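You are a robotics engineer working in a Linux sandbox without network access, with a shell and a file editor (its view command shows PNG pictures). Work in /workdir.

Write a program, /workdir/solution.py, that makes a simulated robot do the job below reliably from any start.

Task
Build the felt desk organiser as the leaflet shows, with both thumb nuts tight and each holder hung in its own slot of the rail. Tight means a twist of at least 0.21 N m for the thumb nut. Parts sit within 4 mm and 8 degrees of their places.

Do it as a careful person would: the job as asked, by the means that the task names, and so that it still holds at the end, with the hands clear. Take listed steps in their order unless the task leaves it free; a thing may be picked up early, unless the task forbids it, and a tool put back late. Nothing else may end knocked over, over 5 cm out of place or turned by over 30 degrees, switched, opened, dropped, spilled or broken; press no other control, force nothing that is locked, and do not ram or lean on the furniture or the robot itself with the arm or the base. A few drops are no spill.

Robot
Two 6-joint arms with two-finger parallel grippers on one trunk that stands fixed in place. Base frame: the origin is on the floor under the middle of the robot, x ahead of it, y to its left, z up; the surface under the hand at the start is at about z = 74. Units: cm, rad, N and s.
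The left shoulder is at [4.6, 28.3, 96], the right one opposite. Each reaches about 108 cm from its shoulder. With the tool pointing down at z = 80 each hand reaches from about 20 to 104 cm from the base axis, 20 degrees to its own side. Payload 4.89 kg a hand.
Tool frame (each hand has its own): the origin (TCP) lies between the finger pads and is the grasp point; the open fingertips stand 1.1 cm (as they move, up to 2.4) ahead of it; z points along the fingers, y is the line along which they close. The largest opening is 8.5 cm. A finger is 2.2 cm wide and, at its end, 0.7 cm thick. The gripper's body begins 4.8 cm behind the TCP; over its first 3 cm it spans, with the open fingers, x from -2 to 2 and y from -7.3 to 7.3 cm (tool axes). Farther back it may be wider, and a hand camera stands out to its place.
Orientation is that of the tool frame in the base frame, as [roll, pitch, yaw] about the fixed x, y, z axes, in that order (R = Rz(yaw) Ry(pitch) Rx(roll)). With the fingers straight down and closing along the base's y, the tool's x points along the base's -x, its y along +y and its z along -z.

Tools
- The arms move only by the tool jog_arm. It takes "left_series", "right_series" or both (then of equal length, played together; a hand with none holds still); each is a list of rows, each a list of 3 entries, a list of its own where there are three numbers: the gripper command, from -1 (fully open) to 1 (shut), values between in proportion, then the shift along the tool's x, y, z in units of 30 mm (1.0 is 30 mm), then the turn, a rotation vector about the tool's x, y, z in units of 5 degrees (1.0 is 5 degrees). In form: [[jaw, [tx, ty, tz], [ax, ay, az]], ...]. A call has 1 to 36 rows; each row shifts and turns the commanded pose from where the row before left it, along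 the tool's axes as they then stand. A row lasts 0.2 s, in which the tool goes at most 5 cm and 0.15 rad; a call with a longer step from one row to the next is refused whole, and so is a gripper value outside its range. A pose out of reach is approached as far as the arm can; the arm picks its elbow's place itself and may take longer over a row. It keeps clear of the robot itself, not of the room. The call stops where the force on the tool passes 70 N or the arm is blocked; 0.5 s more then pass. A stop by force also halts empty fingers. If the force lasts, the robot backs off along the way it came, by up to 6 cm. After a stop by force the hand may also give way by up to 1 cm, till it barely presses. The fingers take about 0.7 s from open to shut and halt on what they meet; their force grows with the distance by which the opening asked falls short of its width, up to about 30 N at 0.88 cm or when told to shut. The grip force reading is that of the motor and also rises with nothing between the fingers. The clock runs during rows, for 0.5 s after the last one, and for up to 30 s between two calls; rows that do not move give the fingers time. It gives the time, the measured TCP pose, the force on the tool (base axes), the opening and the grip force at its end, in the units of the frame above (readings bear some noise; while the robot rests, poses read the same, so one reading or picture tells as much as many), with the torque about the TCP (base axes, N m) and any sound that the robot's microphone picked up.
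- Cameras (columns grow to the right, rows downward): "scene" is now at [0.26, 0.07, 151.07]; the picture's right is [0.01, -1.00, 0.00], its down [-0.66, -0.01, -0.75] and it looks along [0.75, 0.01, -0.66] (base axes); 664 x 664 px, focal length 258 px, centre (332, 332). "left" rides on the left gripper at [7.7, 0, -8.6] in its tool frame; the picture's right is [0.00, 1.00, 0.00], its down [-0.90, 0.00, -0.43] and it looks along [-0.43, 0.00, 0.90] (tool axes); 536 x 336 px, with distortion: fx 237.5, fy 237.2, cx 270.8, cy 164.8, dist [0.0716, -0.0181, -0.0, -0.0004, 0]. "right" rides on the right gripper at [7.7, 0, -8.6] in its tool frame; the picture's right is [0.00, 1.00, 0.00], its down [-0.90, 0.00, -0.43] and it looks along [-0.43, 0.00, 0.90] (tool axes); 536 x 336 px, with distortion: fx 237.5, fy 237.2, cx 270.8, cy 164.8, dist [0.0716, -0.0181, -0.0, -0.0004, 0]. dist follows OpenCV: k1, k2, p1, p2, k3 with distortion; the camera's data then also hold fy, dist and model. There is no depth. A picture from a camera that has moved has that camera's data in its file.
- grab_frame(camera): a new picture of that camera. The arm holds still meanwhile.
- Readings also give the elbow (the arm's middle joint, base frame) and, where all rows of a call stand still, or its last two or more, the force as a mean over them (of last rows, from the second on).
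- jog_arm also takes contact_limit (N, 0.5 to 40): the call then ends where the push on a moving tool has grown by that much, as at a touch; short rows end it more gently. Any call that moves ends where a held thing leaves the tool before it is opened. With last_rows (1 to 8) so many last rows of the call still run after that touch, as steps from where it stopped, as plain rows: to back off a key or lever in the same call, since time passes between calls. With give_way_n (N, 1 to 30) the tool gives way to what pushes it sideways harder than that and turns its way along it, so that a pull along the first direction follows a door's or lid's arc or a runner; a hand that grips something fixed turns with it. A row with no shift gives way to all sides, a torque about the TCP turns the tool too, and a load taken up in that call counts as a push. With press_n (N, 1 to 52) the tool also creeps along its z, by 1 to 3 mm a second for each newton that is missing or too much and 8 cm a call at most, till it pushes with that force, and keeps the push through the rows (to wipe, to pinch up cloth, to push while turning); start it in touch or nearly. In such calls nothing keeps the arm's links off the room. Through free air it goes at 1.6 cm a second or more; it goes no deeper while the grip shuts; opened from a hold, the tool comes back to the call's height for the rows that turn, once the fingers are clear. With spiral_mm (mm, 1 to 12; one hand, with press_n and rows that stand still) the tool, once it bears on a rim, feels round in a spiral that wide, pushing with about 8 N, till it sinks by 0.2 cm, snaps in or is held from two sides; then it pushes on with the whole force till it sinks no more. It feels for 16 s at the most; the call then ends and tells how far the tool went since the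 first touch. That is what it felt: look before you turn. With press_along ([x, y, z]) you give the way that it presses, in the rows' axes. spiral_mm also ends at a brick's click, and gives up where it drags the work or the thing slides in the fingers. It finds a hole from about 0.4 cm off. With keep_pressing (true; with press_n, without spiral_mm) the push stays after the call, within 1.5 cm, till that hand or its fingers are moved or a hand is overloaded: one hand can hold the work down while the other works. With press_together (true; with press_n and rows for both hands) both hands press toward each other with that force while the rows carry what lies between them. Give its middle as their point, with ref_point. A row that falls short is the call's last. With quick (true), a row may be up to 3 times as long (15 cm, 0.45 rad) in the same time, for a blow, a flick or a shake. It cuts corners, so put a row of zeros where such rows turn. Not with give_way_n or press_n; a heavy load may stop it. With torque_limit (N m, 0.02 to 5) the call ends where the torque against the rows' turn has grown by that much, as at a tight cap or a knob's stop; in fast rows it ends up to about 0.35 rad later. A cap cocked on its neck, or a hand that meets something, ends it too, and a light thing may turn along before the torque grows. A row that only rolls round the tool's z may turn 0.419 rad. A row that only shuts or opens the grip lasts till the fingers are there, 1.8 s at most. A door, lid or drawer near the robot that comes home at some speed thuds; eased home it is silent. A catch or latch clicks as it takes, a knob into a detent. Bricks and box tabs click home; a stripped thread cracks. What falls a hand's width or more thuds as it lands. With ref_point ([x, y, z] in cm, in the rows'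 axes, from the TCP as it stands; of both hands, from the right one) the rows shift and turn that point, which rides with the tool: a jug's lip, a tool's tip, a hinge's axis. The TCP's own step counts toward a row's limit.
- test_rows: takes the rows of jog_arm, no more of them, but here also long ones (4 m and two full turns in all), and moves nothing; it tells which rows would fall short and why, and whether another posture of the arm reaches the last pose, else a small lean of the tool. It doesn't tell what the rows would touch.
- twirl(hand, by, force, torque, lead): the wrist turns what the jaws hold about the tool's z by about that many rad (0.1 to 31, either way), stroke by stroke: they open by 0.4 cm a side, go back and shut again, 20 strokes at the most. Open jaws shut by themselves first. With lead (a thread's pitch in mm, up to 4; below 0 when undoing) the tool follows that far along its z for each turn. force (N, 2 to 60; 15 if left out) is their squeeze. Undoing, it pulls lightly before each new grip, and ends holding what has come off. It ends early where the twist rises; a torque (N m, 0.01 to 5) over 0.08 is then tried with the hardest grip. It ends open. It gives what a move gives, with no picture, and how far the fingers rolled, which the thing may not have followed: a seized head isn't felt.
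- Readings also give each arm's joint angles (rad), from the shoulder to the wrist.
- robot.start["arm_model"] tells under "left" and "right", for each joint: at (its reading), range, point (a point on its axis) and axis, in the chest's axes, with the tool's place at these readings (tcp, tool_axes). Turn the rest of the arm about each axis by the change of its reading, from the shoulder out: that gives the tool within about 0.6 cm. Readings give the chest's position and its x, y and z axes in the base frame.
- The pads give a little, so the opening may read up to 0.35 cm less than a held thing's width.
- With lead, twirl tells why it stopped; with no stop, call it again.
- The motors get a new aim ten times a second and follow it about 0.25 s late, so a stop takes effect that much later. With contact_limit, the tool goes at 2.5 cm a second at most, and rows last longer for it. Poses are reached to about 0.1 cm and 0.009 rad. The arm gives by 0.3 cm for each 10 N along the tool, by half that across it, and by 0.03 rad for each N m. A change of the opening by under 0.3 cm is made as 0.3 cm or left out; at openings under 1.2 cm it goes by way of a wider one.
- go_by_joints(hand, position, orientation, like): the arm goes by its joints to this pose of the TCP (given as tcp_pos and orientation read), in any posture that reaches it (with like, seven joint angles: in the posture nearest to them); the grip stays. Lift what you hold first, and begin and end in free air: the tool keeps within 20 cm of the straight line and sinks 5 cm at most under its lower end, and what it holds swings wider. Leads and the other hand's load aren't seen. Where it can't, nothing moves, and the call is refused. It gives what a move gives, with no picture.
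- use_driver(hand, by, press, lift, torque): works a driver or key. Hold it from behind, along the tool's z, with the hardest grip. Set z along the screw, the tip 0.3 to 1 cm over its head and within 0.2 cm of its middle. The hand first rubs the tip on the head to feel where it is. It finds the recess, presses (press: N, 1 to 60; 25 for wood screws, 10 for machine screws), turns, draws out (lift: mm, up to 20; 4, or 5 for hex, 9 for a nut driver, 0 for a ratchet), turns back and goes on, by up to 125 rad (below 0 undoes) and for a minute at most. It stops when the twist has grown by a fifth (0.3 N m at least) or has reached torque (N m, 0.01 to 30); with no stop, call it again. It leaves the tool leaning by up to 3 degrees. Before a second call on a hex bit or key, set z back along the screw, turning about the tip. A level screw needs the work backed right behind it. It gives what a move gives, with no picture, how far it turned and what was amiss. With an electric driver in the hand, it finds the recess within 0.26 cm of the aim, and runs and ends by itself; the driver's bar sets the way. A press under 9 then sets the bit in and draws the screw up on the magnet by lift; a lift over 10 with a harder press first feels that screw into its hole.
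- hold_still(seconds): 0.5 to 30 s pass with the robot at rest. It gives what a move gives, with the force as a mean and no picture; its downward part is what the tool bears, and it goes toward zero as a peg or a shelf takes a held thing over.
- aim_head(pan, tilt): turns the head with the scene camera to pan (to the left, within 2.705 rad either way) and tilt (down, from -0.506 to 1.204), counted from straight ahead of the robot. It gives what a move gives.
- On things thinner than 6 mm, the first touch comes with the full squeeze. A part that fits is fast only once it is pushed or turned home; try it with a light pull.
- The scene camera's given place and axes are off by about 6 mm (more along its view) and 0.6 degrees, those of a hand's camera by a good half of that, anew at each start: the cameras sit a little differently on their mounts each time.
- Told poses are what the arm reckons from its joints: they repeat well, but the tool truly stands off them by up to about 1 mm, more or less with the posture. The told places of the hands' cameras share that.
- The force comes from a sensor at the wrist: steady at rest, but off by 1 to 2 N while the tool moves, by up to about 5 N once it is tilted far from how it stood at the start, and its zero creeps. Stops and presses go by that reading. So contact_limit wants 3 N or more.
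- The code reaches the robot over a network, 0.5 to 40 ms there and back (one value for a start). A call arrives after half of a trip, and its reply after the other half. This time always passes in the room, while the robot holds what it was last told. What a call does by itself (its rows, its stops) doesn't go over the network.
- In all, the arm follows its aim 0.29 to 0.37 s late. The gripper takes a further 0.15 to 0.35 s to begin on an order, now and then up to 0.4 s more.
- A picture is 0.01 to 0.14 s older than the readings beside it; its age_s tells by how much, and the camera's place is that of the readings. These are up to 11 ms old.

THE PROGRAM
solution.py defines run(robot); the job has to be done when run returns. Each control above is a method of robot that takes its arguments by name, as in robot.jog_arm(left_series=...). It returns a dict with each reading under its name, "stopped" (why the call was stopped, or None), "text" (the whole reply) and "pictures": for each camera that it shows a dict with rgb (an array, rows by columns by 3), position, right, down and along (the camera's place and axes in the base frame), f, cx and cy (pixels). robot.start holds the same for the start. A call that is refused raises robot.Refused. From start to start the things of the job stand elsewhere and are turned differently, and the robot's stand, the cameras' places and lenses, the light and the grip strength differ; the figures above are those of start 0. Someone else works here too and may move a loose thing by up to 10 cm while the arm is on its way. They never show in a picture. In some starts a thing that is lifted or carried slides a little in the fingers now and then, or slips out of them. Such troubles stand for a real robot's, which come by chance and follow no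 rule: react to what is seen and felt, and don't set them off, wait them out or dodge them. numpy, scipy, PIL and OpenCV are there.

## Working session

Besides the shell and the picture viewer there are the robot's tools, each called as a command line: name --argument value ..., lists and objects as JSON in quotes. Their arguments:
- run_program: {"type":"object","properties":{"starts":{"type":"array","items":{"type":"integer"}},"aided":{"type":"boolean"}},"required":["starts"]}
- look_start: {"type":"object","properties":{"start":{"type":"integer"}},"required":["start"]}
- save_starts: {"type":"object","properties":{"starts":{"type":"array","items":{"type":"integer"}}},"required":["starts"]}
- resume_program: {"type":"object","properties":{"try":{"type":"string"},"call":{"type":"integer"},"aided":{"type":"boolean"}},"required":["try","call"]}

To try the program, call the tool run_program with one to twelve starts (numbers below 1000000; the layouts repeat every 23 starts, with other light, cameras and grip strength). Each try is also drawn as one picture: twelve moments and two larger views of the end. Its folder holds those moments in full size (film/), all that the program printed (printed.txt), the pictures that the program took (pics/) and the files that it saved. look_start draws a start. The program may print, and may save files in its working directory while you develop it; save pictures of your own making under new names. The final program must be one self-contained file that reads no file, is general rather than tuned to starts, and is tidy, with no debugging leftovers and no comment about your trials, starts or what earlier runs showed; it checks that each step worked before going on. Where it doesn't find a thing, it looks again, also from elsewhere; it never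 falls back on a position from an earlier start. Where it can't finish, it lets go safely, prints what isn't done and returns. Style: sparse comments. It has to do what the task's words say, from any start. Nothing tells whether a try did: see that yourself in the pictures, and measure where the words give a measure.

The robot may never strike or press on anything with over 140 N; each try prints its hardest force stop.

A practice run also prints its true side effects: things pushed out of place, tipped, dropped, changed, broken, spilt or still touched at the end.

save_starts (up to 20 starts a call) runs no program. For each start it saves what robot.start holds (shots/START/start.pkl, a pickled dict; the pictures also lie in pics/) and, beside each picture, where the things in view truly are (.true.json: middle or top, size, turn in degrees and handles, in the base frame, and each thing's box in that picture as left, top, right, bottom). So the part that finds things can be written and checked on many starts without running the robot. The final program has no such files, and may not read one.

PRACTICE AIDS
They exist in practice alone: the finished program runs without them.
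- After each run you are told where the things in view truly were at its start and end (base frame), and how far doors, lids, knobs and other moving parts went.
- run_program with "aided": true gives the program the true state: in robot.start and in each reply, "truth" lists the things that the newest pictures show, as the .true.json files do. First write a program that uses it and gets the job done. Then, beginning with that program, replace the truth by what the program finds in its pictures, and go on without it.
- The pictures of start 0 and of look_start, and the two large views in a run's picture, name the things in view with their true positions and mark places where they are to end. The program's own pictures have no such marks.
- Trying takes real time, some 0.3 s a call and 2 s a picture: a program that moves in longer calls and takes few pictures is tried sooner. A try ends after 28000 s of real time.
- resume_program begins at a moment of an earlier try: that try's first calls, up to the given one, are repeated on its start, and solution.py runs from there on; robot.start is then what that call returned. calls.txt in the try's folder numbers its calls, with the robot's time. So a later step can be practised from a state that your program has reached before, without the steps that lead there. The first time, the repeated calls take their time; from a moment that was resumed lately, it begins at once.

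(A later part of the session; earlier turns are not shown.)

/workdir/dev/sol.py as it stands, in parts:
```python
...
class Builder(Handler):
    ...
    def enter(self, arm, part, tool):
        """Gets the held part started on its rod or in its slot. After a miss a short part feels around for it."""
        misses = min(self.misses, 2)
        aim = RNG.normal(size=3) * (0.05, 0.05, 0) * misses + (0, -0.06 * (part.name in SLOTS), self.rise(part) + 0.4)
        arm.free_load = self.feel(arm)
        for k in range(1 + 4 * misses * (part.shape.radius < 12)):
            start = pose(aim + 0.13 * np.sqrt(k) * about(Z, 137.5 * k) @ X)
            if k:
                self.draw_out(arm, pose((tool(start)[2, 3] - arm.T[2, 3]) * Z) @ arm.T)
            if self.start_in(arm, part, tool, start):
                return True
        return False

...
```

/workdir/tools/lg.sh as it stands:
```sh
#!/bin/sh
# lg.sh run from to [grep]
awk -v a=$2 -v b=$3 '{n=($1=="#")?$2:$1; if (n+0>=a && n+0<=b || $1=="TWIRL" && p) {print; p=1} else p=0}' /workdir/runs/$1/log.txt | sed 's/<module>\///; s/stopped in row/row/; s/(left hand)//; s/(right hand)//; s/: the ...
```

```bash
cd /workdir; uptime; for r in 039_start115 039_start121 039_start125; do echo == $r; grep -h "BIAS\|start_in\|PRINT" runs/$r/log.txt | cut -c1-110 | sed 's/start_in//' ; done
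```

```text
 22:17:00 up 18:17,  0 users,  load average: 0.12, 0.08, 0.09
== 039_start115
# 100 BIAS first post [-0.32, 0.07, 0.0]
  102 t179 /settle r p[79.59, 13.67, 102.89] F[-0.4, -2.2, 0.2] M[0.22, 0.14, 0.31] w2.79
  103 t182 /lower r p[79.64, 13.72, 102.24] F[0.3, -1.9, 1.8] M[0.33, -0.05, 0.31] w2.79 STOP stopped 
  105 t184 /lower r p[79.62, 13.73, 102.29] F[0.2, -2.1, 0.0] M[0.19, 0.0, 0.26] w2.79
  106 t186 /lower r p[79.6, 13.72, 102.23] F[1.2, -1.0, 1.4] M[0.37, -0.14, 0.32] w2.79 STOP stopped i
  108 t188 /lower r p[79.62, 13.72, 102.29] F[0.0, -2.2, 0.5] M[0.25, 0.08, 0.29] w2.79
  109 t190 /lower r p[79.62, 13.74, 102.16] F[0.3, -1.9, 1.8] M[0.3, 0.02, 0.3] w2.79 STOP stopped in 
  111 t192 /lower r p[79.65, 13.77, 102.21] F[-0.2, -1.1, 1.4] M[0.38, -0.04, 0.33] w2.79
  112 t194 /lower r p[79.63, 13.77, 102.2] F[1.4, -1.0, 1.5] M[0.4, -0.06, 0.3] w2.79 STOP stopped in 
  114 t196 /lower r p[79.63, 13.77, 102.2] F[1.3, -1.0, 1.5] M[0.38, -0.04, 0.29] w2.79
  115 t198 /lower r p[79.68, 13.84, 102.22] F[2.0, -0.9, 1.3] M[0.42, -0.13, 0.33] w2.79 STOP stopped 
  117 t200 /lower r p[79.69, 13.84, 102.26] F[0.4, -0.9, 1.4] M[0.36, -0.01, 0.29] w2.79
  118 t202 /lower r p[79.69, 13.85, 102.18] F[1.1, -2.1, 1.1] M[0.27, -0.07, 0.28] w2.79 STOP stopped 
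  120 t204 /lower r p[79.7, 13.86, 102.21] F[0.2, -2.4, 0.1] M[0.21, 0.08, 0.26] w2.79
# 120  first post [0.0, 0.0] False [-0.23, 0.1, 16.91]
# 121 PRINT the first post did not go in
# 129 BIAS first post [-0.32, 0.07, 0.0]
  131 t215 /settle r p[79.53, 13.92, 102.83] F[-0.3, -2.5, 0.1] M[0.27, 0.13, 0.29] w2.79
  132 t217 /lower r p[79.46, 13.94, 102.46] F[0.0, -2.3, 1.5] M[0.2, 0.12, 0.24] w2.79 STOP stopped in
  134 t220 /lower r p[79.47, 13.93, 102.48] F[0.1, -2.6, 1.6] M[0.25, 0.06, 0.29] w2.79
  135 t222 /lower r p[79.49, 13.89, 102.48] F[-0.2, -2.4, 1.7] M[0.26, 0.14, 0.29] w2.79 STOP stopped 
  137 t224 /lower r p[79.5, 13.89, 102.48] F[-0.2, -2.4, 0.7] M[0.23, 0.11, 0.28] w2.79
  138 t226 /lower r p[79.49, 13.86, 102.48] F[0.3, -2.8, 1.2] M[0.25, 0.06, 0.31] w2.79 STOP stopped i
# 139  first post [-0.06, -0.04] False [-0.06, -0.07, 17.2]
  141 t229 /settle r p[79.6, 13.99, 102.92] F[-0.4, -3.0, -0.5] M[0.29, 0.08, 0.34] w2.79
  142 t230 /settle r p[79.61, 14.0, 102.88] F[-0.4, -2.6, -0.5] M[0.26, 0.07, 0.31] w2.79
  143 t232 /lower r p[79.75, 13.96, 102.21] F[0.7, -2.6, 2.0] M[0.24, -0.08, 0.31] w2.79 STOP stopped 
  145 t235 /lower r p[79.75, 13.97, 102.26] F[0.3, -2.5, 0.5] M[0.24, 0.02, 0.3] w2.79
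  146 t236 /lower r p[79.71, 13.94, 102.3] F[1.1, -2.3, 1.3] M[0.21, -0.13, 0.27] w2.79 STOP stopped i
  148 t239 /lower r p[79.76, 14.03, 102.37] F[0.1, -2.8, 0.3] M[0.22, 0.05, 0.29] w2.79
  149 t240 /lower r p[79.74, 13.9, 102.25] F[1.0, -2.6, 1.5] M[0.25, -0.09, 0.28] w2.79 STOP stopped i
  151 t242 /lower r p[79.74, 13.99, 102.29] F[0.3, -3.5, 0.3] M[0.12, 0.05, 0.25] w2.79
  152 t244 /lower r p[79.69, 13.95, 102.27] F[1.2, -2.7, 1.5] M[0.21, -0.1, 0.27] w2.79 STOP stopped i
  154 t246 /lower r p[79.71, 13.95, 102.27] F[0.8, -2.5, 1.0] M[0.22, -0.01, 0.28] w2.79
  155 t248 /lower r p[79.82, 13.9, 101.77] F[3.4, -2.5, -0.1] M[0.22, -0.17, 0.28] w2.79
# 155  first post [-0.16, 0.05] True [-0.11, 0.27, 16.49]
# 189 BIAS second post [0.28, -0.17, -0.0]
  191 t310 /settle r p[79.53, -14.93, 103.2] F[-0.5, -0.1, -1.2] M[0.06, -0.06, 0.05] w2.21
  192 t312 /settle r p[79.61, -14.87, 103.28] F[-1.1, 0.0, -0.9] M[0.05, -0.13, 0.09] w2.21
  193 t312 /settle r p[79.52, -14.86, 103.22] F[-0.8, -0.3, -1.1] M[0.07, -0.1, 0.06] w2.21
  194 t315 /lower r p[79.59, -14.93, 102.68] F[-1.4, -0.5, -0.8] M[0.03, 0.01, 0.05] w2.21 STOP stoppe
  196 t317 /lower r p[79.59, -14.9, 102.72] F[-0.5, -0.5, -1.3] M[0.08, -0.06, 0.05] w2.21
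  197 t319 /lower r p[79.54, -14.92, 102.64] F[-0.6, -0.3, -0.1] M[-0.02, 0.02, 0.02] w2.21 STOP stopp
  199 t321 /lower r p[79.56, -14.91, 102.69] F[-1.5, 0.2, -0.7] M[0.0, -0.01, 0.04] w2.21
  200 t322 /lower r p[79.48, -14.91, 102.67] F[-0.9, -0.8, -0.2] M[-0.06, -0.05, 0.05] w2.21 STOP stop
  202 t325 /lower r p[79.55, -14.87, 102.7] F[-0.5, -0.8, -1.7] M[0.01, -0.07, 0.04] w2.21
  203 t326 /lower r p[79.51, -14.9, 102.65] F[-0.6, -0.5, -1.7] M[0.05, -0.07, 0.03] w2.21 STOP stoppe
  205 t329 /lower r p[79.51, -14.9, 102.65] F[-0.5, -0.4, -1.8] M[0.04, -0.03, 0.02] w2.21
  206 t330 /lower r p[79.53, -14.93, 102.15] F[-0.7, -0.5, -1.1] M[0.13, -0.04, 0.03] w2.21
# 206  second post [0.0, 0.0] True [0.04, -0.07, 16.51]
  241 t391 /settle l p[80.45, -1.03, 95.33] F[0.4, 0.4, 0.1] M[-0.07, 0.06, -0.01] w0.65
  242 t392 /settle l p[80.56, -1.0, 95.29] F[0.0, 0.7, 0.1] M[-0.13, 0.02, -0.01] w0.65
  243 t393 /settle l p[80.43, -1.0, 95.37] F[0.0, 0.6, 0.2] M[-0.1, 0.02, -0.02] w0.65
  244 t396 /lower l p[80.45, -0.94, 94.33] F[-0.1, 0.8, 0.0] M[-0.14, -0.01, -0.02] w0.65
  245 t398 /start_in l p[80.46, -1.43, 94.23] F[-0.2, 1.0, 0.7] M[-0.16, -0.01, -0.02] w0.65
  246 t403 /lower l p[80.48, -1.26, 93.69] F[-0.4, 1.0, -0.1] M[-0.13, -0.03, -0.01] w0.65
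  247 t404 /feel l p[80.48, -1.26, 93.68] F[0.0, 0.7, -0.1] M[-0.1, 0.02, -0.02] w0.65
# 247  wide panel [0.0, 0.0] True [0.09, 0.03, 14.0]
  281 t458 /settle l p[80.07, -0.84, 94.99] F[0.3, 0.7, -0.3] M[-0.13, 0.05, -0.01] w1.67
  282 t459 /settle l p[80.09, -0.94, 94.94] F[-0.1, 0.4, -0.9] M[-0.07, 0.01, -0.01] w1.67
  283 t463 /lower l p[80.09, -0.94, 93.98] F[-0.1, 1.0, 0.0] M[-0.16, 0.0, -0.01] w1.67
  284 t464 /start_in l p[80.01, -1.34, 93.86] F[-0.5, 1.4, -0.3] M[-0.23, -0.03, -0.05] w1.67
  285 t469 /lower l p[80.06, -1.17, 93.35] F[-0.2, 0.2, -0.8] M[-0.04, -0.02, -0.02] w1.67
  286 t471 /feel l p[80.06, -1.17, 93.35] F[0.1, 0.5, -1.1] M[-0.08, 0.03, -0.02] w1.67
# 286  rail [0.0, 0.0] True [0.05, -0.0, 6.83]
  319 t521 /settle l p[80.49, -0.43, 94.89] F[0.0, 1.2, 0.3] M[-0.14, 0.01, -0.04] w0.61
  320 t524 /lower l p[80.5, -0.41, 93.81] F[-0.2, 0.7, 0.5] M[-0.08, -0.02, -0.03] w0.61
  321 t526 /start_in l p[80.4, -0.88, 93.78] F[0.4, 1.7, -0.5] M[-0.21, 0.07, -0.05] w0.61
  322 t531 /lower l p[80.44, -0.82, 93.29] F[0.7, 1.9, 0.5] M[-0.05, 0.06, -0.02] w0.61
  323 t533 /feel l p[80.44, -0.81, 93.27] F[0.2, 1.3, 0.2] M[-0.09, 0.02, -0.02] w0.61
# 323  narrow panel [0.0, 0.0] True [0.17, -0.0, 4.46]
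  356 t585 /settle l p[80.47, -0.53, 95.34] F[0.5, 1.4, -0.9] M[-0.17, 0.08, -0.05] w2.21
  357 t588 /lower l p[80.46, -0.52, 94.2] F[0.6, 0.8, -0.7] M[-0.11, 0.09, -0.06] w2.21
  358 t590 /feel l p[80.46, -0.53, 94.2] F[0.2, 0.7, -0.9] M[-0.08, 0.05, -0.04] w2.21
# 358  top bar [0.0, 0.0] True [0.0, 0.01, 1.2]
# 413 BIAS first nut [0.29, -0.16, -0.0]
  415 t694 /settle l p[81.63, 14.68, 95.34] F[0.2, 0.4, 0.9] M[-0.05, 0.04, -0.02] w2.79
  416 t695 /settle l p[81.75, 14.79, 95.47] F[0.4, 0.8, 0.3] M[-0.12, 0.07, -0.03] w2.79
  417 t696 /settle l p[81.78, 14.7, 95.36] F[-0.1, 1.1, 0.1] M[-0.17, -0.01, -0.02] w2.79
  418 t698 /start_in l p[81.65, 14.68, 94.99] F[0.4, 0.5, 1.4] M[-0.08, 0.08, -0.03] w2.79 STOP stoppe
  421 t703 /start_in l p[81.69, 14.7, 94.96] F[0.4, 0.8, 1.7] M[-0.11, 0.07, -0.03] w2.79 STOP stopped
# 423  first nut [0.0, 0.0] False [0.04, -0.03, 0.89]
# 424 PRINT the first nut did not go in
# 436 BIAS first nut [0.29, -0.16, -0.0]
  438 t732 /settle l p[81.74, 14.57, 95.33] F[0.0, 1.2, 0.4] M[-0.17, 0.0, -0.02] w2.79
  439 t733 /settle l p[81.73, 14.55, 95.33] F[-0.1, 1.5, 0.6] M[-0.22, -0.01, -0.03] w2.79
  440 t735 /start_in l p[81.7, 14.58, 94.99] F[0.0, 1.0, 1.0] M[-0.15, 0.01, -0.02] w2.79 STOP stopped
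  443 t740 /start_in l p[81.63, 14.59, 94.98] F[0.0, 0.6, 0.7] M[-0.08, 0.0, -0.02] w2.79 STOP stopped
# 445  first nut [0.05, 0.05] False [0.03, -0.02, 0.94]
  447 t746 /settle l p[81.84, 14.58, 95.38] F[-0.7, 0.8, -0.1] M[-0.13, -0.09, -0.03] w2.79
  448 t746 /settle l p[81.73, 14.7, 95.4] F[-0.3, 0.6, 0.6] M[-0.1, -0.04, -0.03] w2.79
  449 t747 /settle l p[81.85, 14.7, 95.25] F[-0.5, 1.1, 0.9] M[-0.17, -0.05, -0.03] w2.79
  450 t749 /start_in l p[81.84, 14.72, 94.96] F[-0.6, 0.8, 1.7] M[-0.12, -0.07, -0.01] w2.79 STOP stop
  453 t755 /start_in l p[81.8, 14.72, 94.97] F[-0.3, 0.9, 1.5] M[-0.18, 0.01, -0.03] w2.79 STOP stoppe
# 455  first nut [-0.04, 0.14] False [-0.1, 0.16, 0.93]
  457 t760 /settle l p[81.52, 14.61, 95.37] F[0.1, 0.9, -0.1] M[-0.13, 0.02, -0.02] w2.79
  458 t762 /start_in l p[81.52, 14.6, 94.96] F[0.0, 0.7, 1.9] M[-0.09, 0.03, -0.03] w2.79 STOP stopped
  461 t768 /start_in l p[81.49, 14.61, 94.97] F[-0.7, 0.8, 1.7] M[-0.11, -0.05, -0.02] w2.79 STOP stop
# 463  first nut [0.07, -0.13] False [0.03, -0.15, 0.95]
  465 t773 /settle l p[81.91, 14.43, 95.42] F[0.0, 0.9, 0.2] M[-0.14, 0.01, -0.03] w2.79
  466 t774 /settle l p[81.9, 14.44, 95.32] F[0.3, 1.3, 0.4] M[-0.18, 0.05, -0.03] w2.79
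  467 t776 /start_in l p[81.89, 14.34, 94.99] F[-0.1, 0.9, 2.0] M[-0.14, 0.02, -0.02] w2.79 STOP stopp
  470 t782 /start_in l p[81.87, 14.35, 94.98] F[-0.3, 1.2, 2.2] M[-0.14, 0.0, -0.03] w2.79 STOP stoppe
# 472  first nut [0.19, 0.23] False [0.25, 0.21, 0.96]
  474 t787 /settle l p[81.73, 14.76, 95.31] F[-0.1, 0.1, 0.3] M[-0.02, 0.0, -0.02] w2.79
  475 t788 /settle l p[81.62, 14.88, 95.41] F[0.5, 0.3, 0.2] M[-0.04, 0.07, -0.03] w2.79
  476 t789 /settle l p[81.74, 14.88, 95.31] F[0.7, 0.5, 0.3] M[-0.06, 0.11, -0.02] w2.79
  477 t791 /start_in l p[81.75, 14.8, 94.99] F[-0.1, 1.0, 1.7] M[-0.15, 0.0, -0.03] w2.79 STOP stopped
  480 t796 /start_in l p[81.74, 14.8, 94.97] F[-0.4, 1.2, 1.6] M[-0.14, -0.03, -0.03] w2.79 STOP stopp
# 482  first nut [-0.2, 0.01] False [-0.18, 0.05, 0.93]
# 483 PRINT the first nut did not go in
# 493 BIAS first nut [0.29, -0.16, -0.0]
  495 t820 /settle l p[81.73, 14.61, 95.28] F[0.1, 0.2, 1.0] M[-0.04, 0.02, -0.03] w2.79
  496 t822 /start_in l p[81.71, 14.63, 94.97] F[-0.5, 0.7, 1.7] M[-0.1, -0.05, -0.03] w2.79 STOP stopp
  499 t827 /start_in l p[81.71, 14.63, 94.98] F[0.1, 0.7, 1.1] M[-0.09, 0.0, -0.02] w2.79 STOP stopped
# 501  first nut [0.03, 0.01] False [0.1, 0.03, 0.97]
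  503 t832 /settle l p[81.82, 14.67, 95.31] F[-0.3, 0.9, 1.0] M[-0.13, -0.04, -0.02] w2.79
  504 t834 /start_in l p[81.84, 14.67, 94.96] F[-0.3, 0.4, 1.1] M[-0.06, -0.03, -0.03] w2.79 STOP stop
  507 t840 /start_in l p[81.8, 14.67, 94.97] F[0.2, 1.3, 1.5] M[-0.15, 0.01, -0.03] w2.79 STOP stopped
# 509  first nut [-0.07, 0.1] False [-0.04, 0.12, 0.97]
  511 t845 /settle l p[81.5, 14.6, 95.29] F[0.6, 0.4, 0.1] M[-0.05, 0.1, -0.02] w2.79
  512 t847 /start_in l p[81.53, 14.59, 94.95] F[0.0, 0.8, 1.4] M[-0.12, 0.03, -0.02] w2.79 STOP stoppe
  515 t852 /start_in l p[81.49, 14.59, 94.96] F[-0.1, 0.3, 1.0] M[-0.06, 0.0, -0.03] w2.79 STOP stoppe
# 517  first nut [0.04, -0.18] False [0.05, -0.16, 0.95]
  519 t857 /settle l p[81.85, 14.43, 95.37] F[0.3, 0.7, 0.0] M[-0.1, 0.06, -0.03] w2.79
  520 t859 /start_in l p[81.83, 14.43, 94.96] F[-0.2, 0.8, 1.3] M[-0.12, -0.01, -0.02] w2.79 STOP stop
  523 t865 /start_in l p[81.86, 14.43, 94.96] F[-0.3, 0.5, 1.2] M[-0.11, -0.01, -0.02] w2.79 STOP stop
# 525  first nut [0.16, 0.19] False [0.19, 0.19, 0.97]
  527 t870 /settle l p[81.63, 14.86, 95.35] F[0.0, 0.8, 0.3] M[-0.11, 0.0, -0.03] w2.79
  528 t873 /start_in l p[81.64, 14.92, 94.97] F[0.1, 0.7, 1.8] M[-0.09, 0.02, -0.02] w2.79 STOP stoppe
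  531 t878 /start_in l p[81.63, 14.89, 94.97] F[0.4, 1.2, 0.7] M[-0.14, 0.03, -0.03] w2.79 STOP stoppe
# 533  first nut [-0.23, -0.04] False [-0.25, -0.03, 0.96]
  535 t884 /settle l p[81.53, 14.32, 95.42] F[0.1, 0.2, 0.5] M[-0.04, 0.04, -0.04] w2.79
  536 t884 /settle l p[81.52, 14.43, 95.3] F[-0.2, 0.8, 0.6] M[-0.12, -0.03, -0.02] w2.79
  537 t887 /start_in l p[81.56, 14.36, 94.67] F[0.7, 0.4, 0.4] M[-0.11, 0.02, -0.04] w2.75 STOP stoppe
# 539  first nut [0.27, -0.15] True [0.29, -0.1, 0.65]
# 573 BIAS second nut [0.33, 0.03, -0.0]
  575 t1125 /settle r p[79.27, -16.34, 95.35] F[0.0, -0.6, 0.6] M[0.1, 0.01, 0.03] w2.79
  576 t1128 /start_in r p[79.31, -16.33, 94.94] F[-0.2, -0.8, 1.3] M[0.14, 0.01, 0.02] w2.79 STOP stop
  579 t1133 /start_in r p[79.33, -16.32, 94.96] F[-0.2, -0.7, 1.4] M[0.12, -0.03, 0.03] w2.79 STOP sto
# 581  second nut [0.0, 0.0] False [-0.07, -0.0, 1.02]
# 582 PRINT the second nut did not go in
# 590 BIAS second nut [0.33, 0.03, -0.0]
  592 t1157 /settle r p[79.3, -16.41, 95.32] F[-0.4, -0.9, 0.6] M[0.14, -0.06, 0.01] w2.79
  593 t1159 /start_in r p[79.3, -16.4, 94.94] F[-0.2, -0.5, 1.3] M[0.12, -0.01, 0.04] w2.79 STOP stopp
  596 t1165 /start_in r p[79.29, -16.37, 94.93] F[0.0, -0.9, 0.6] M[0.17, 0.02, 0.04] w2.79 STOP stopp
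# 598  second nut [0.0, -0.02] False [-0.04, 0.05, 0.98]
  600 t1170 /settle r p[79.35, -16.25, 95.33] F[0.0, -1.5, -0.3] M[0.22, 0.02, 0.02] w2.79
  601 t1171 /settle r p[79.35, -16.27, 95.32] F[-0.1, -1.5, -0.3] M[0.21, 0.0, 0.02] w2.79
  602 t1172 /settle r p[79.35, -16.35, 95.33] F[-0.1, -0.9, 0.2] M[0.12, 0.01, 0.02] w2.79
  603 t1174 /start_in r p[79.38, -16.35, 94.94] F[-0.2, -0.4, 0.9] M[0.1, 0.01, 0.02] w2.79 STOP stopp
  606 t1180 /start_in r p[79.37, -16.39, 94.95] F[0.1, -0.9, 1.2] M[0.16, 0.02, 0.02] w2.79 STOP stopp
# 608  second nut [-0.09, 0.07] False [-0.02, 0.06, 1.0]
  610 t1185 /settle r p[79.13, -16.39, 95.33] F[0.4, -0.8, -0.2] M[0.14, 0.08, 0.01] w2.79
  611 t1187 /start_in r p[79.12, -16.34, 94.93] F[0.1, -0.9, 1.7] M[0.14, 0.07, 0.03] w2.79 STOP stopp
  614 t1192 /start_in r p[79.12, -16.35, 94.93] F[0.1, -1.0, 1.6] M[0.16, 0.02, 0.02] w2.79 STOP stopp
# 616  second nut [0.02, -0.2] False [-0.04, -0.19, 0.88]
  618 t1197 /settle r p[79.53, -16.55, 95.33] F[-0.4, -0.6, 0.3] M[0.09, -0.02, 0.01] w2.79
  619 t1198 /settle r p[79.44, -16.54, 95.42] F[0.2, -0.8, 0.2] M[0.13, 0.04, 0.03] w2.79
  620 t1201 /start_in r p[79.42, -16.53, 94.93] F[0.4, -0.7, 1.5] M[0.12, 0.09, 0.02] w2.79 STOP stopp
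  623 t1206 /start_in r p[79.41, -16.53, 94.94] F[0.0, -0.7, 1.7] M[0.11, 0.05, 0.0] w2.79 STOP stoppe
# 625  second nut [0.14, 0.16] False [0.11, 0.12, 0.92]
  627 t1211 /settle r p[79.21, -16.23, 95.34] F[0.2, -0.9, -0.2] M[0.14, 0.05, 0.01] w2.79
  628 t1212 /settle r p[79.31, -16.1, 95.32] F[0.3, -1.2, -0.2] M[0.17, 0.03, 0.01] w2.79
  629 t1213 /settle r p[79.19, -16.12, 95.39] F[0.3, -0.8, -0.1] M[0.14, 0.06, 0.02] w2.79
  630 t1215 /start_in r p[79.22, -16.11, 94.94] F[0.0, -0.9, 0.8] M[0.13, 0.04, 0.01] w2.79 STOP stopp
  633 t1220 /start_in r p[79.24, -16.11, 94.94] F[0.6, -1.3, 1.2] M[0.18, 0.09, 0.03] w2.79 STOP stopp
# 635  second nut [-0.25, -0.06] False [-0.3, -0.08, 0.9]
# 636 PRINT the second nut did not go in
# 646 BIAS second nut [0.33, 0.03, -0.0]
  648 t1248 /settle r p[79.23, -16.55, 95.39] F[0.3, -1.2, 0.5] M[0.17, 0.07, 0.02] w2.79
  649 t1251 /start_in r p[79.21, -16.59, 94.9] F[-0.1, -1.6, 1.0] M[0.14, 0.02, 0.01] w2.79 STOP stopp
  652 t1256 /start_in r p[79.24, -16.66, 94.65] F[-0.1, -1.5, -0.2] M[0.07, 0.0, 0.02] w2.79 STOP stop
# 654  second nut [0.09, -0.05] True [0.26, -0.05, 0.55]
# 688 BIAS cable hook [0.06, 0.32, -0.0]
  690 t1482 /settle l p[74.95, -10.93, 85.26] F[-0.3, 0.3, 0.8] M[0.0, -0.02, -0.02] w2.79
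  691 t1483 /settle l p[75.05, -10.92, 85.27] F[-0.1, 0.6, 0.5] M[-0.05, -0.01, -0.04] w2.79
< truncated lines 181-437 >
..., 0.9] M[-0.19, 0.1, -0.24] w4.61 STOP stopped 
  806 t1630 /lower l p[78.64, 2.81, 86.86] F[-10.1, 0.8, 0.5] M[-0.14, 0.14, -0.23] w4.61
  807 t1632 /lower l p[78.47, 2.76, 86.67] F[-4.6, 1.1, 1.3] M[-0.06, 0.08, -0.03] w4.61 STOP stopped 
  809 t1634 /lower l p[78.47, 2.73, 86.64] F[-4.1, 1.0, 0.7] M[-0.11, 0.09, -0.04] w4.61
  810 t1638 /lower l p[78.43, 2.77, 85.87] F[-3.0, 1.9, 0.5] M[-0.22, 0.1, -0.11] w4.61 STOP stopped i
  812 t1640 /lower l p[78.43, 2.77, 85.87] F[-3.2, 0.2, 0.2] M[-0.18, 0.02, -0.11] w4.61
  813 t1641 /lower l p[78.43, 2.76, 85.8] F[-3.9, 1.1, 1.0] M[-0.14, 0.01, -0.1] w4.61
# 813  clip dish [0.0, -0.06] True [0.04, -0.29, 0.97]
# 849 BIAS pen cup [-0.09, 0.32, -0.0]
  851 t1704 /settle r p[77.55, 9.47, 87.45] F[0.4, 0.2, -0.7] M[-0.06, 0.06, -0.02] w4.61
  852 t1704 /settle r p[77.55, 9.48, 87.45] F[0.7, 0.4, -0.6] M[-0.09, 0.12, -0.03] w4.61
  853 t1707 /lower r p[77.55, 9.49, 86.73] F[0.8, 0.0, 0.2] M[0.0, 0.13, -0.01] w4.61 STOP stopped in 
  855 t1710 /lower r p[77.57, 9.52, 86.87] F[0.5, 0.1, -0.4] M[-0.03, 0.07, -0.03] w4.61
  856 t1711 /lower r p[77.54, 9.39, 86.57] F[0.6, 0.3, -0.1] M[-0.02, 0.08, -0.01] w4.61 STOP stopped 
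  858 t1714 /lower r p[77.56, 9.39, 86.61] F[1.0, 0.5, 0.1] M[-0.05, 0.1, -0.03] w4.61
  859 t1715 /lower r p[77.55, 9.51, 86.52] F[1.0, -0.7, 2.4] M[0.03, 0.01, -0.02] w4.61
# 859  pen cup [0.0, -0.06] True [-0.05, -0.05, 1.09]
# 887 PRINT The organiser is built.
== 039_start125
# 159 BIAS first post [-0.11, 0.31, 0.0]
  161 t297 /settle r p[73.15, -23.29, 107.19] F[-0.3, 0.4, -1.2] M[-0.06, -0.03, 0.01] w2.2
  162 t298 /settle r p[73.06, -23.29, 107.24] F[0.0, 0.3, -1.7] M[-0.05, 0.01, 0.01] w2.2
  163 t300 /lower r p[72.98, -23.31, 106.66] F[0.1, 0.5, 0.8] M[-0.08, 0.27, 0.01] w2.2 STOP stopped i
  165 t303 /lower r p[73.07, -23.31, 106.74] F[-0.2, 1.2, -1.0] M[-0.15, 0.22, 0.01] w2.2
  166 t305 /lower r p[73.09, -23.31, 106.17] F[-2.1, 0.0, -0.6] M[-0.19, 0.27, 0.01] w2.2
# 166  first post [0.0, 0.0] True [-0.02, 0.05, 16.56]
# 198 BIAS second post [0.15, 0.29, -0.0]
  200 t364 /settle r p[73.18, 5.61, 103.34] F[-0.2, 1.1, -0.2] M[-0.21, -0.02, -0.01] w2.2
  201 t365 /settle r p[73.28, 5.52, 103.32] F[0.0, 1.4, -0.4] M[-0.23, 0.01, 0.0] w2.2
  202 t366 /settle r p[73.17, 5.63, 103.27] F[0.9, 0.9, -0.8] M[-0.15, 0.13, 0.06] w2.2
  203 t368 /lower r p[73.26, 5.58, 102.77] F[0.3, 0.4, -0.3] M[-0.12, 0.13, 0.05] w2.2 STOP stopped in
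  205 t371 /lower r p[73.25, 5.58, 102.76] F[0.4, 0.9, -0.1] M[-0.12, 0.15, 0.06] w2.2
  206 t373 /lower r p[73.18, 5.62, 102.17] F[-2.2, 0.8, 0.9] M[-0.19, 0.37, 0.09] w2.2
# 206  second post [0.0, 0.0] True [0.03, 0.08, 16.48]
  242 t433 /settle l p[73.0, -8.57, 95.39] F[0.3, 0.3, -0.5] M[-0.05, 0.06, 0.01] w0.65
  243 t434 /settle l p[72.91, -8.49, 95.38] F[0.2, 0.0, 0.1] M[-0.02, 0.03, 0.01] w0.65
  244 t435 /settle l p[73.01, -8.55, 95.51] F[0.4, -0.1, -0.2] M[-0.01, 0.07, 0.0] w0.65
  245 t438 /lower l p[72.9, -8.46, 94.31] F[-0.5, 0.0, -0.6] M[0.0, -0.05, 0.01] w0.65
  246 t440 /start_in l p[72.95, -8.12, 94.28] F[0.3, -0.4, -0.6] M[0.05, 0.06, 0.0] w0.65
  247 t445 /lower l p[72.95, -8.17, 93.74] F[-0.4, 0.5, 0.2] M[-0.12, -0.03, 0.01] w0.65
  248 t446 /feel l p[72.95, -8.17, 93.74] F[-0.2, 0.0, 0.2] M[-0.05, 0.0, 0.01] w0.65
# 248  wide panel [0.0, 0.0] True [0.17, 0.01, 14.0]
  282 t500 /settle l p[73.33, -8.54, 94.91] F[0.3, 0.3, -1.3] M[-0.06, 0.05, -0.01] w1.67
  283 t503 /lower l p[73.23, -8.59, 93.78] F[-0.2, -0.3, -0.9] M[0.03, -0.07, -0.02] w1.67
  284 t505 /start_in l p[73.26, -8.18, 93.73] F[0.0, -0.2, -1.5] M[0.0, 0.01, 0.01] w1.67
  285 t510 /lower l p[73.31, -8.16, 93.27] F[0.3, 0.6, -1.5] M[-0.12, 0.05, -0.03] w1.67
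  286 t511 /feel l p[73.31, -8.16, 93.28] F[-0.2, 0.4, -1.2] M[-0.1, -0.03, -0.02] w1.67
# 286  rail [0.0, 0.0] True [0.19, -0.05, 6.87]
  319 t560 /settle l p[72.91, -8.45, 94.95] F[0.0, 0.2, -0.3] M[-0.05, 0.01, -0.01] w0.61
  320 t561 /settle l p[72.91, -8.46, 94.84] F[-0.1, 0.4, -0.7] M[-0.06, -0.02, 0.0] w0.61
  321 t564 /lower l p[72.94, -8.44, 93.71] F[0.5, 0.7, -0.1] M[-0.11, 0.08, 0.01] w0.61
  322 t566 /start_in l p[72.84, -8.0, 93.82] F[0.5, -0.6, -1.1] M[0.06, 0.06, -0.02] w0.61
  323 t571 /lower l p[72.82, -8.15, 93.18] F[0.4, -0.3, -0.4] M[0.03, 0.07, 0.0] w0.61
  324 t572 /feel l p[72.82, -8.15, 93.18] F[0.6, -0.2, -0.3] M[0.0, 0.1, 0.01] w0.61
# 324  narrow panel [0.0, 0.0] True [0.11, 0.08, 4.39]
  357 t620 /settle l p[72.96, -8.1, 95.04] F[0.5, 0.1, -0.9] M[-0.04, 0.07, 0.0] w2.2
  358 t620 /settle l p[72.95, -8.11, 95.03] F[0.6, 0.0, -1.2] M[-0.02, 0.09, 0.0] w2.2
  359 t621 /settle l p[72.87, -8.11, 95.03] F[0.1, 0.4, -1.3] M[-0.08, 0.04, 0.0] w2.2
  360 t625 /lower l p[72.96, -8.14, 93.82] F[0.1, 0.3, -0.7] M[-0.07, 0.01, 0.0] w2.2
  361 t626 /feel l p[72.95, -8.15, 93.84] F[0.2, 0.1, -0.6] M[-0.03, 0.02, 0.01] w2.2
# 361  top bar [0.0, 0.0] True [-0.03, -0.01, 1.14]
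# 394 BIAS first nut [-0.33, 0.04, 0.0]
  396 t689 /settle r p[72.82, -23.41, 95.33] F[-0.4, 0.2, -0.9] M[-0.03, -0.05, 0.02] w2.72
  397 t690 /settle r p[72.96, -23.4, 95.39] F[-0.3, 0.1, -0.9] M[0.0, -0.05, 0.0] w2.72
  398 t691 /settle r p[72.82, -23.54, 95.33] F[-0.8, 0.4, -0.8] M[-0.06, -0.13, 0.0] w2.72
  399 t693 /start_in r p[72.85, -23.55, 94.88] F[-0.3, 0.1, -0.3] M[-0.15, -0.06, 0.02] w2.72 STOP sto
  402 t699 /start_in r p[72.81, -23.65, 94.65] F[-1.5, -1.3, 0.1] M[-0.21, -0.19, -0.02] w2.72 STOP st
# 404  first nut [0.0, 0.0] True [-0.2, 0.05, 0.6]
# 437 BIAS second nut [0.22, 0.24, -0.0]
  439 t918 /settle r p[73.35, 7.04, 95.35] F[-0.6, 0.8, -1.4] M[-0.1, -0.09, 0.0] w2.75
  440 t920 /start_in r p[73.32, 7.05, 94.96] F[-0.1, 0.8, -0.4] M[-0.1, -0.01, 0.02] w2.75 STOP stoppe
  443 t926 /start_in r p[73.33, 7.12, 94.96] F[-0.2, -0.2, -0.2] M[0.0, 0.01, 0.01] w2.75 STOP stopped
# 445  second nut [0.0, 0.0] False [0.07, 0.01, 1.0]
# 446 PRINT the second nut did not go in
# 456 BIAS second nut [0.22, 0.24, -0.0]
  458 t949 /settle r p[73.47, 7.05, 95.35] F[0.1, 1.6, -0.6] M[-0.22, 0.01, 0.02] w2.75
  459 t952 /start_in r p[73.43, 7.06, 94.94] F[0.4, 1.0, 0.5] M[-0.13, 0.05, 0.03] w2.75 STOP stopped 
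  462 t957 /start_in r p[73.4, 7.0, 94.94] F[0.0, 1.1, 0.6] M[-0.13, -0.04, 0.01] w2.75 STOP stopped i
# 464  second nut [-0.06, -0.02] False [-0.07, 0.03, 0.94]
  466 t962 /settle r p[73.39, 6.99, 95.43] F[0.7, 1.3, -1.2] M[-0.17, 0.08, -0.02] w2.75
  467 t963 /settle r p[73.38, 6.88, 95.33] F[-0.6, 1.2, -1.7] M[-0.15, -0.08, 0.0] w2.75
  468 t965 /start_in r p[73.36, 6.9, 94.95] F[0.2, 1.1, 0.3] M[-0.13, 0.02, 0.01] w2.75 STOP stopped i
  471 t970 /start_in r p[73.36, 6.88, 94.96] F[-0.4, 1.0, -0.1] M[-0.15, -0.04, 0.03] w2.75 STOP stopp
# 473  second nut [-0.15, 0.07] False [-0.27, 0.04, 0.93]
  475 t976 /settle r p[73.57, 7.11, 95.38] F[-0.5, 0.8, -1.2] M[-0.1, -0.07, 0.0] w2.75
  476 t976 /settle r p[73.64, 7.0, 95.38] F[-0.3, 1.5, -0.8] M[-0.21, -0.04, 0.0] w2.75
  477 t979 /start_in r p[73.67, 7.02, 94.94] F[-0.1, 1.0, 0.1] M[-0.12, -0.04, 0.03] w2.75 STOP stoppe
  480 t984 /start_in r p[73.67, 7.0, 94.94] F[-0.9, 0.4, 0.6] M[-0.06, -0.06, 0.01] w2.75 STOP stopped
# 482  second nut [-0.04, -0.2] False [-0.08, -0.22, 0.99]
  484 t989 /settle r p[73.28, 7.23, 95.41] F[-0.2, 0.7, -1.5] M[-0.08, -0.03, 0.0] w2.75
  485 t990 /settle r p[73.28, 7.14, 95.29] F[-0.5, 1.1, -0.4] M[-0.13, -0.06, 0.02] w2.75
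  486 t992 /start_in r p[73.16, 7.25, 94.65] F[1.2, 5.1, -0.6] M[-0.14, -0.05, 0.03] w2.75 STOP stoppe
# 488  second nut [0.08, 0.16] True [0.16, 0.27, 0.61]
# 524 BIAS cable hook [0.21, 0.25, -0.0]
  526 t1227 /settle l p[77.73, 1.52, 85.07] F[0.5, 1.2, -1.5] M[-0.2, 0.13, 0.04] w2.79
  527 t1228 /settle l p[77.73, 1.52, 85.09] F[-0.2, 0.7, -1.6] M[-0.13, 0.03, 0.03] w2.79
  528 t1229 /settle l p[77.73, 1.51, 85.04] F[0.6, 1.0, -1.8] M[-0.16, 0.14, 0.05] w2.79
  529 t1231 /lower l p[77.71, 1.53, 84.51] F[0.0, 1.0, -0.9] M[-0.16, 0.05, 0.03] w2.79 STOP stopped i
  531 t1234 /lower l p[77.72, 1.53, 84.55] F[0.1, 0.7, -1.0] M[-0.12, 0.06, 0.02] w2.79
  532 t1236 /lower l p[77.72, 1.51, 84.38] F[0.2, 1.0, -0.1] M[-0.16, 0.05, 0.04] w2.79 STOP stopped i
  534 t1238 /lower l p[77.72, 1.51, 84.38] F[0.6, 1.2, 0.2] M[-0.18, 0.09, 0.05] w2.79
  535 t1240 /lower l p[77.69, 1.52, 84.14] F[0.7, 0.5, 1.8] M[-0.1, 0.16, 0.05] w2.79
# 535  cable hook [0.0, -0.06] True [0.0, -0.03, 1.06]
# 550 PRINT the cable hook is not yet in its place
# 564 PRINT the cable hook did not come free
# 665 PRINT the cable hook was not found
# 745 BIAS cable hook [0.21, 0.25, -0.0]
  747 t1525 /settle l p[77.61, 1.62, 85.09] F[0.1, 0.9, -1.6] M[-0.12, 0.08, 0.02] w2.79
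  748 t1528 /lower l p[77.58, 1.61, 84.54] F[0.4, 0.5, -0.8] M[-0.08, 0.11, 0.01] w2.79 STOP stopped i
  750 t1530 /lower l p[77.59, 1.61, 84.56] F[0.3, 0.4, -0.7] M[-0.09, 0.1, 0.02] w2.79
  751 t1532 /lower l p[77.61, 1.64, 84.35] F[0.4, 0.9, -0.7] M[-0.15, 0.12, 0.04] w2.79 STOP stopped i
  753 t1534 /lower l p[77.61, 1.63, 84.35] F[0.5, 0.8, -0.7] M[-0.15, 0.13, 0.04] w2.79
  754 t1536 /lower l p[77.58, 1.64, 84.13] F[0.9, 1.0, 1.3] M[-0.17, 0.22, 0.03] w2.79
# 754  cable hook [-0.04, -0.05] True [-0.04, -0.04, 1.05]
# 770 PRINT the cable hook did not go down
# 780 BIAS cable hook [0.21, 0.25, -0.0]
  782 t1574 /settle l p[77.52, 1.77, 85.31] F[0.5, 0.2, -1.3] M[-0.03, 0.1, -0.01] w2.79
  783 t1578 /lower l p[77.5, 1.8, 84.3] F[0.8, 0.2, 1.3] M[-0.09, 0.16, 0.02] w2.79
# 783  cable hook [0.1, -0.11] True [0.09, -0.12, 0.99]
# 796 PRINT the cable hook is not to be seen in its place
# 845 BIAS cable hook [0.21, 0.25, -0.0]
  847 t1689 /settle l p[77.22, 1.68, 84.99] F[0.2, 1.3, -1.5] M[-0.22, 0.08, 0.04] w2.79
  848 t1691 /lower l p[77.22, 1.73, 84.29] F[0.2, 1.5, -0.8] M[-0.21, 0.1, 0.05] w2.79 STOP stopped in
  850 t1694 /lower l p[77.22, 1.72, 84.29] F[0.2, 1.1, -0.9] M[-0.17, 0.15, 0.05] w2.79
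  851 t1695 /lower l p[77.13, 1.72, 83.92] F[-1.3, 0.9, -0.8] M[-0.16, 0.06, 0.05] w2.79
# 851  cable hook [0.03, 0.04] True [0.05, 0.17, 0.94]
# 889 BIAS marker pocket [-0.27, -0.19, 0.0]
  891 t1764 /settle r p[76.47, -4.56, 85.62] F[4.3, 0.6, -1.3] M[-0.04, -0.07, 0.08] w4.6
  892 t1765 /settle r p[76.46, -4.54, 85.62] F[7.9, -1.4, -0.4] M[0.0, -0.07, 0.07] w4.6
  893 t1766 /settle r p[76.46, -4.51, 85.59] F[11.2, 0.0, 1.2] M[-0.15, -0.17, 0.25] w4.6
  894 t1768 /lower r p[76.47, -4.5, 85.53] F[1.8, 1.7, 0.3] M[-0.19, -0.09, 0.09] w4.6 STOP stopped in
  896 t1770 /lower r p[76.49, -4.49, 85.6] F[0.4, 0.9, 0.1] M[-0.15, -0.08, 0.05] w4.6
  897 t1773 /lower r p[76.47, -4.49, 85.05] F[0.3, 1.2, 0.4] M[-0.13, -0.11, 0.06] w4.6 STOP stopped i
  899 t1775 /lower r p[76.47, -4.49, 85.06] F[0.5, 0.9, 1.4] M[-0.11, -0.04, 0.04] w4.6
  900 t1777 /lower r p[76.48, -4.47, 84.92] F[1.2, 1.0, 1.2] M[-0.12, 0.07, 0.04] w4.6 STOP stopped in
  902 t1779 /lower r p[76.48, -4.48, 85.01] F[0.8, 0.4, -0.1] M[-0.04, 0.05, 0.02] w4.6
  903 t1781 /lower r p[76.5, -4.49, 84.83] F[0.0, 0.3, -0.2] M[-0.04, -0.03, 0.02] w4.6 STOP stopped i
  905 t1783 /lower r p[76.51, -4.49, 84.84] F[0.4, 0.8, -0.1] M[-0.09, 0.03, 0.03] w4.6
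  906 t1785 /lower r p[76.48, -4.49, 84.85] F[0.7, 0.3, 0.9] M[-0.02, -0.01, 0.02] w4.6 STOP stopped i
  908 t1787 /lower r p[76.48, -4.49, 84.87] F[0.2, 0.5, 0.5] M[-0.04, -0.03, 0.03] w4.6
  909 t1789 /lower r p[76.49, -4.46, 84.72] F[0.0, 1.2, 1.0] M[-0.17, -0.06, 0.05] w4.6 STOP stopped i
  911 t1791 /lower r p[76.49, -4.46, 84.72] F[-0.1, 1.1, 0.5] M[-0.14, -0.03, 0.05] w4.6
# 911  marker pocket [0.0, -0.06] False [0.02, -0.23, 1.16]
# 912 PRINT the marker pocket did not go in
# 923 BIAS marker pocket [-0.27, -0.19, 0.0]
  925 t1810 /settle r p[76.42, -4.29, 85.61] F[2.7, 1.0, 0.3] M[-0.07, -0.02, 0.06] w4.6
  926 t1811 /settle r p[76.42, -4.28, 85.62] F[6.0, -0.3, 0.3] M[-0.11, -0.07, 0.09] w4.6
  927 t1812 /settle r p[76.41, -4.25, 85.64] F[8.3, -1.1, -0.3] M[-0.05, -0.06, 0.02] w4.6
  928 t1814 /lower r p[76.43, -4.22, 85.62] F[4.8, 1.3, -0.5] M[-0.05, -0.07, 0.02] w4.6 STOP stopped 
  930 t1816 /lower r p[76.42, -4.17, 85.66] F[7.5, -0.6, -2.1] M[-0.06, -0.07, 0.03] w4.6
  931 t1818 /lower r p[76.43, -4.19, 85.67] F[5.2, 1.0, -2.3] M[-0.07, -0.02, 0.0] w4.6 STOP stopped i
  933 t1820 /lower r p[76.43, -4.19, 85.66] F[5.3, 1.5, -1.6] M[-0.15, 0.02, 0.03] w4.6
  934 t1823 /lower r p[76.45, -4.18, 85.04] F[1.0, 0.0, 1.6] M[0.01, -0.02, 0.0] w4.6 STOP stopped in 
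  936 t1825 /lower r p[76.46, -4.2, 85.13] F[0.3, 0.4, 1.4] M[-0.03, -0.08, 0.01] w4.6
  937 t1827 /lower r p[76.48, -4.2, 84.75] F[0.1, 0.7, 1.0] M[-0.11, -0.03, 0.04] w4.6 STOP stopped in
  939 t1829 /lower r p[76.48, -4.2, 84.77] F[0.3, 0.8, 0.8] M[-0.1, 0.0, 0.02] w4.6
  940 t1831 /lower r p[76.5, -4.19, 84.65] F[0.6, 0.5, 2.7] M[-0.03, 0.06, 0.01] w4.6
# 940  marker pocket [-0.04, 0.0] True [-0.01, -0.17, 1.05]
# 977 BIAS clip dish [0.32, -0.06, -0.0]
  979 t1892 /settle r p[76.37, -11.83, 86.76] F[2.2, 1.0, 0.1] M[-0.16, 0.03, 0.07] w4.6
  980 t1893 /settle r p[76.35, -11.92, 86.65] F[0.4, 1.1, -0.8] M[-0.14, 0.01, 0.01] w4.6
  981 t1894 /settle r p[76.39, -11.83, 86.66] F[0.8, 1.1, -1.2] M[-0.12, 0.06, 0.05] w4.6
  982 t1897 /lower r p[76.36, -11.84, 85.69] F[0.4, 0.6, -0.3] M[-0.09, -0.04, 0.05] w4.6
# 982  clip dish [0.0, -0.06] True [0.03, -0.06, 0.97]
# 996 PRINT the clip dish is not yet in its place
# 1020 PRINT the clip dish is not yet in its place
# 1030 PRINT the clip dish was not where the fingers came down
# 1075 BIAS pen cup [0.26, -0.2, 0.0]
  1077 t2050 /settle r p[76.59, -18.59, 87.45] F[3.3, 1.5, -0.3] M[-0.12, 0.01, 0.08] w4.6
  1078 t2051 /settle r p[76.58, -18.61, 87.51] F[7.0, 0.2, 1.1] M[-0.21, -0.03, 0.2] w4.6
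  1079 t2052 /settle r p[76.59, -18.57, 87.46] F[8.9, -0.9, -0.1] M[-0.15, -0.17, 0.12] w4.6
  1080 t2053 /lower r p[76.57, -18.57, 87.48] F[6.9, 1.2, -0.5] M[-0.06, -0.14, 0.06] w4.6 STOP stoppe
  1082 t2056 /lower r p[76.57, -18.55, 87.56] F[7.2, 1.8, -1.8] M[-0.16, -0.15, 0.07] w4.6
  1083 t2058 /lower r p[76.58, -18.6, 87.45] F[5.0, 1.7, -0.9] M[-0.15, -0.04, 0.04] w4.6 STOP stopped
  1085 t2060 /lower r p[76.58, -18.59, 87.5] F[6.9, 1.8, -0.4] M[-0.17, -0.16, 0.05] w4.6
  1086 t2063 /lower r p[76.64, -18.5, 86.45] F[6.6, 1.2, 2.0] M[-0.17, -0.12, 0.16] w4.6
# 1086  pen cup [0.0, -0.06] True [0.05, -0.2, 1.03]
# 1135 PRINT the marker pocket is not where it was
# 1173 BIAS marker pocket [-0.27, -0.19, 0.0]
  1175 t2202 /settle r p[76.18, -4.55, 86.44] F[3.2, 0.3, -0.7] M[-0.08, -0.02, 0.07] w4.64
  1176 t2203 /settle r p[76.18, -4.56, 86.43] F[4.2, 0.6, -1.3] M[-0.12, 0.06, 0.06] w4.6
  1177 t2204 /settle r p[76.17, -4.56, 86.34] F[7.2, 0.1, -0.9] M[-0.02, 0.0, 0.13] w4.6
  1178 t2206 /lower r p[76.2, -4.57, 85.77] F[4.0, 0.7, -0.8] M[-0.11, 0.04, 0.06] w4.6 STOP stopped i
  1180 t2209 /lower r p[76.19, -4.56, 85.86] F[7.4, 0.8, -1.1] M[-0.09, 0.03, 0.13] w4.6
  1181 t2211 /lower r p[76.22, -4.59, 85.41] F[6.0, 1.2, 0.4] M[-0.12, 0.05, 0.1] w4.6
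# 1181  marker pocket [0.0, -0.06] True [-0.06, -0.15, 1.04]
# 1199 PRINT The organiser is built.
```

```bash
cd /workdir; tools/lg.sh 039_start125 520 570 | grep -v TEST | sed 's/base moved[^e]*e[^e]*err/B err/' | cut -c1-260
```

```text
# 523 refit cable hook n3 seen [0.59,0.57] moved [-0.08,0.02,0.07] 0.8deg err[0.03,0.06,0.06] yaw89.3/90.0 tilt0.8/1 B err[0.13,-0.19,0.05] yaw89.5/89.0 tilt0.0/0 off [0.21,-1.26,2.29] 0.8
  524 t1224 mount_all/insert l p[78.69,1.7,85.22] F[1.0,1.6,-1.0] M[-0.23,0.18,0.06] w2.79
# 524 BIAS cable hook [0.21,0.25,-0.0]
  525 t1226 enter/feel l p[78.68,1.7,85.31] F[0.6,1.0,-0.8] M[-0.17,0.11,0.03] w2.79
  526 t1227 start_in/settle l p[77.73,1.52,85.07] F[0.5,1.2,-1.5] M[-0.2,0.13,0.04] w2.79
  527 t1228 start_in/settle l p[77.73,1.52,85.09] F[-0.2,0.7,-1.6] M[-0.13,0.03,0.03] w2.79
  528 t1229 start_in/settle l p[77.73,1.51,85.04] F[0.6,1.0,-1.8] M[-0.16,0.14,0.05] w2.79
  529 t1231 start_in/lower l p[77.71,1.53,84.51] F[0.0,1.0,-0.9] M[-0.16,0.05,0.03] w2.79 STOP row 9  limit
  530 t1233 lower/feel l p[77.72,1.53,84.55] F[-0.3,0.9,-1.0] M[-0.16,0.01,0.03] w2.79
  531 t1234 start_in/lower l p[77.72,1.53,84.55] F[0.1,0.7,-1.0] M[-0.12,0.06,0.02] w2.79
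  532 t1236 start_in/lower l p[77.72,1.51,84.38] F[0.2,1.0,-0.1] M[-0.16,0.05,0.04] w2.79 STOP row 6  limit
  533 t1237 lower/feel l p[77.72,1.51,84.38] F[0.6,1.3,0.0] M[-0.21,0.1,0.06] w2.79
  534 t1238 start_in/lower l p[77.72,1.51,84.38] F[0.6,1.2,0.2] M[-0.18,0.09,0.05] w2.79
  535 t1240 start_in/lower l p[77.69,1.52,84.14] F[0.7,0.5,1.8] M[-0.1,0.16,0.05] w2.79
# 535 start_in cable hook [0.0,-0.06] True [0.0,-0.03,1.06]
  536 t1241 insert/seat_down l p[77.67,1.53,83.82] F[0.5,1.3,1.4] M[-0.17,0.2,0.03] w2.79 STOP row 7  limit
# 544 refit cable hook n3 seen [0.51,0.52] moved [0.35,-0.05,-0.06] 1.8deg err[0.03,0.19,-0.13] yaw89.7/90.0 tilt2.0/3 B err[0.12,-0.08,0.05] yaw89.5/89.0 tilt0.0/0 off [-0.17,-0.37,0.68] 2.0
  545 t1254 insert/seat_down l p[77.66,1.51,83.68] F[0.9,0.8,1.2] M[-0.14,0.24,0.03] w2.79 STOP row 5  limit
  546 t1256 insert/untwist_rail l p[77.3,1.5,83.8] F[3.2,0.3,1.3] M[-0.15,0.16,0.04] w2.79
  547 t1258 let_go/jaws l p[77.2,1.54,83.71] F[0.2,1.2,-1.2] M[-0.19,0.09,0.06] w3.59
  548 t1260 let_go/back_off l p[78.59,1.52,88.41] F[-0.1,0.8,-0.9] M[-0.13,0.02,0.02] w3.59
# 550 refit cable hook n2 seen [0.62,0.43,0.65] moved [0.23,-0.26,1.48] 3.4deg err[0.02,0.11,-0.09] yaw89.9/90.0 tilt7.1/8 B err[0.12,-0.07,0.05] yaw89.5/89.0 tilt0.0/0 off [-0.26,-0.15,1.19] 7.1
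# 550 PRINT the cable hook is not yet in its place
# 550 plan cable hook left set down cost 8.3 tool z[-0.12,-0.01,-0.99] x[-0.99,0.0,0.12] at [0.0,-2.4,2.6]
  554 t1267 take/travel l p[78.13,1.65,94.04] F[-0.1,-0.1,-0.4] M[-0.02,0.0,0.01] w3.59
  555 t1268 take/jaws l p[78.14,1.66,94.0] F[-0.2,0.5,-0.8] M[-0.09,0.01,0.03] w5.79
# 556 refit cable hook n1 seen [0.74] moved [0.0,-0.01,0.0] 0.1deg err[0.03,0.1,-0.09] yaw89.9/90.0 tilt7.2/8
  557 t1270 mount_all/take l p[77.52,1.6,89.01] F[0.2,0.2,-0.8] M[-0.06,0.07,0.0] w5.79
  558 t1273 mount_all/take l p[76.96,1.62,84.06] F[0.1,0.5,-0.5] M[-0.1,0.05,0.02] w5.79
# 559 refit cable hook n1 seen [0.0] moved [0.0,0.0,0.0] 0.0deg err[0.03,0.1,-0.09] yaw89.9/90.0 tilt7.2/8
  560 t1275 take/jaws l p[76.97,1.62,84.06] F[0.4,0.5,-0.3] M[-0.09,0.09,0.02] w2.79
  561 t1278 lift/draw_out l p[76.92,1.63,87.32] F[-0.3,0.1,-2.4] M[-0.08,0.0,0.03] w2.79 STOP row 11  limit
  562 t1281 lift/draw_out l p[76.98,1.64,84.06] F[0.1,0.8,-0.2] M[-0.16,0.05,0.03] w2.79
  563 t1282 let_go/jaws l p[76.97,1.64,84.05] F[-0.1,0.9,-0.6] M[-0.15,0.01,0.03] w3.59
  564 t1284 let_go/back_off l p[77.61,1.64,89.01] F[-0.1,0.1,-1.0] M[-0.07,0.02,-0.01] w3.59
# 564 PRINT the cable hook did not come free
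```

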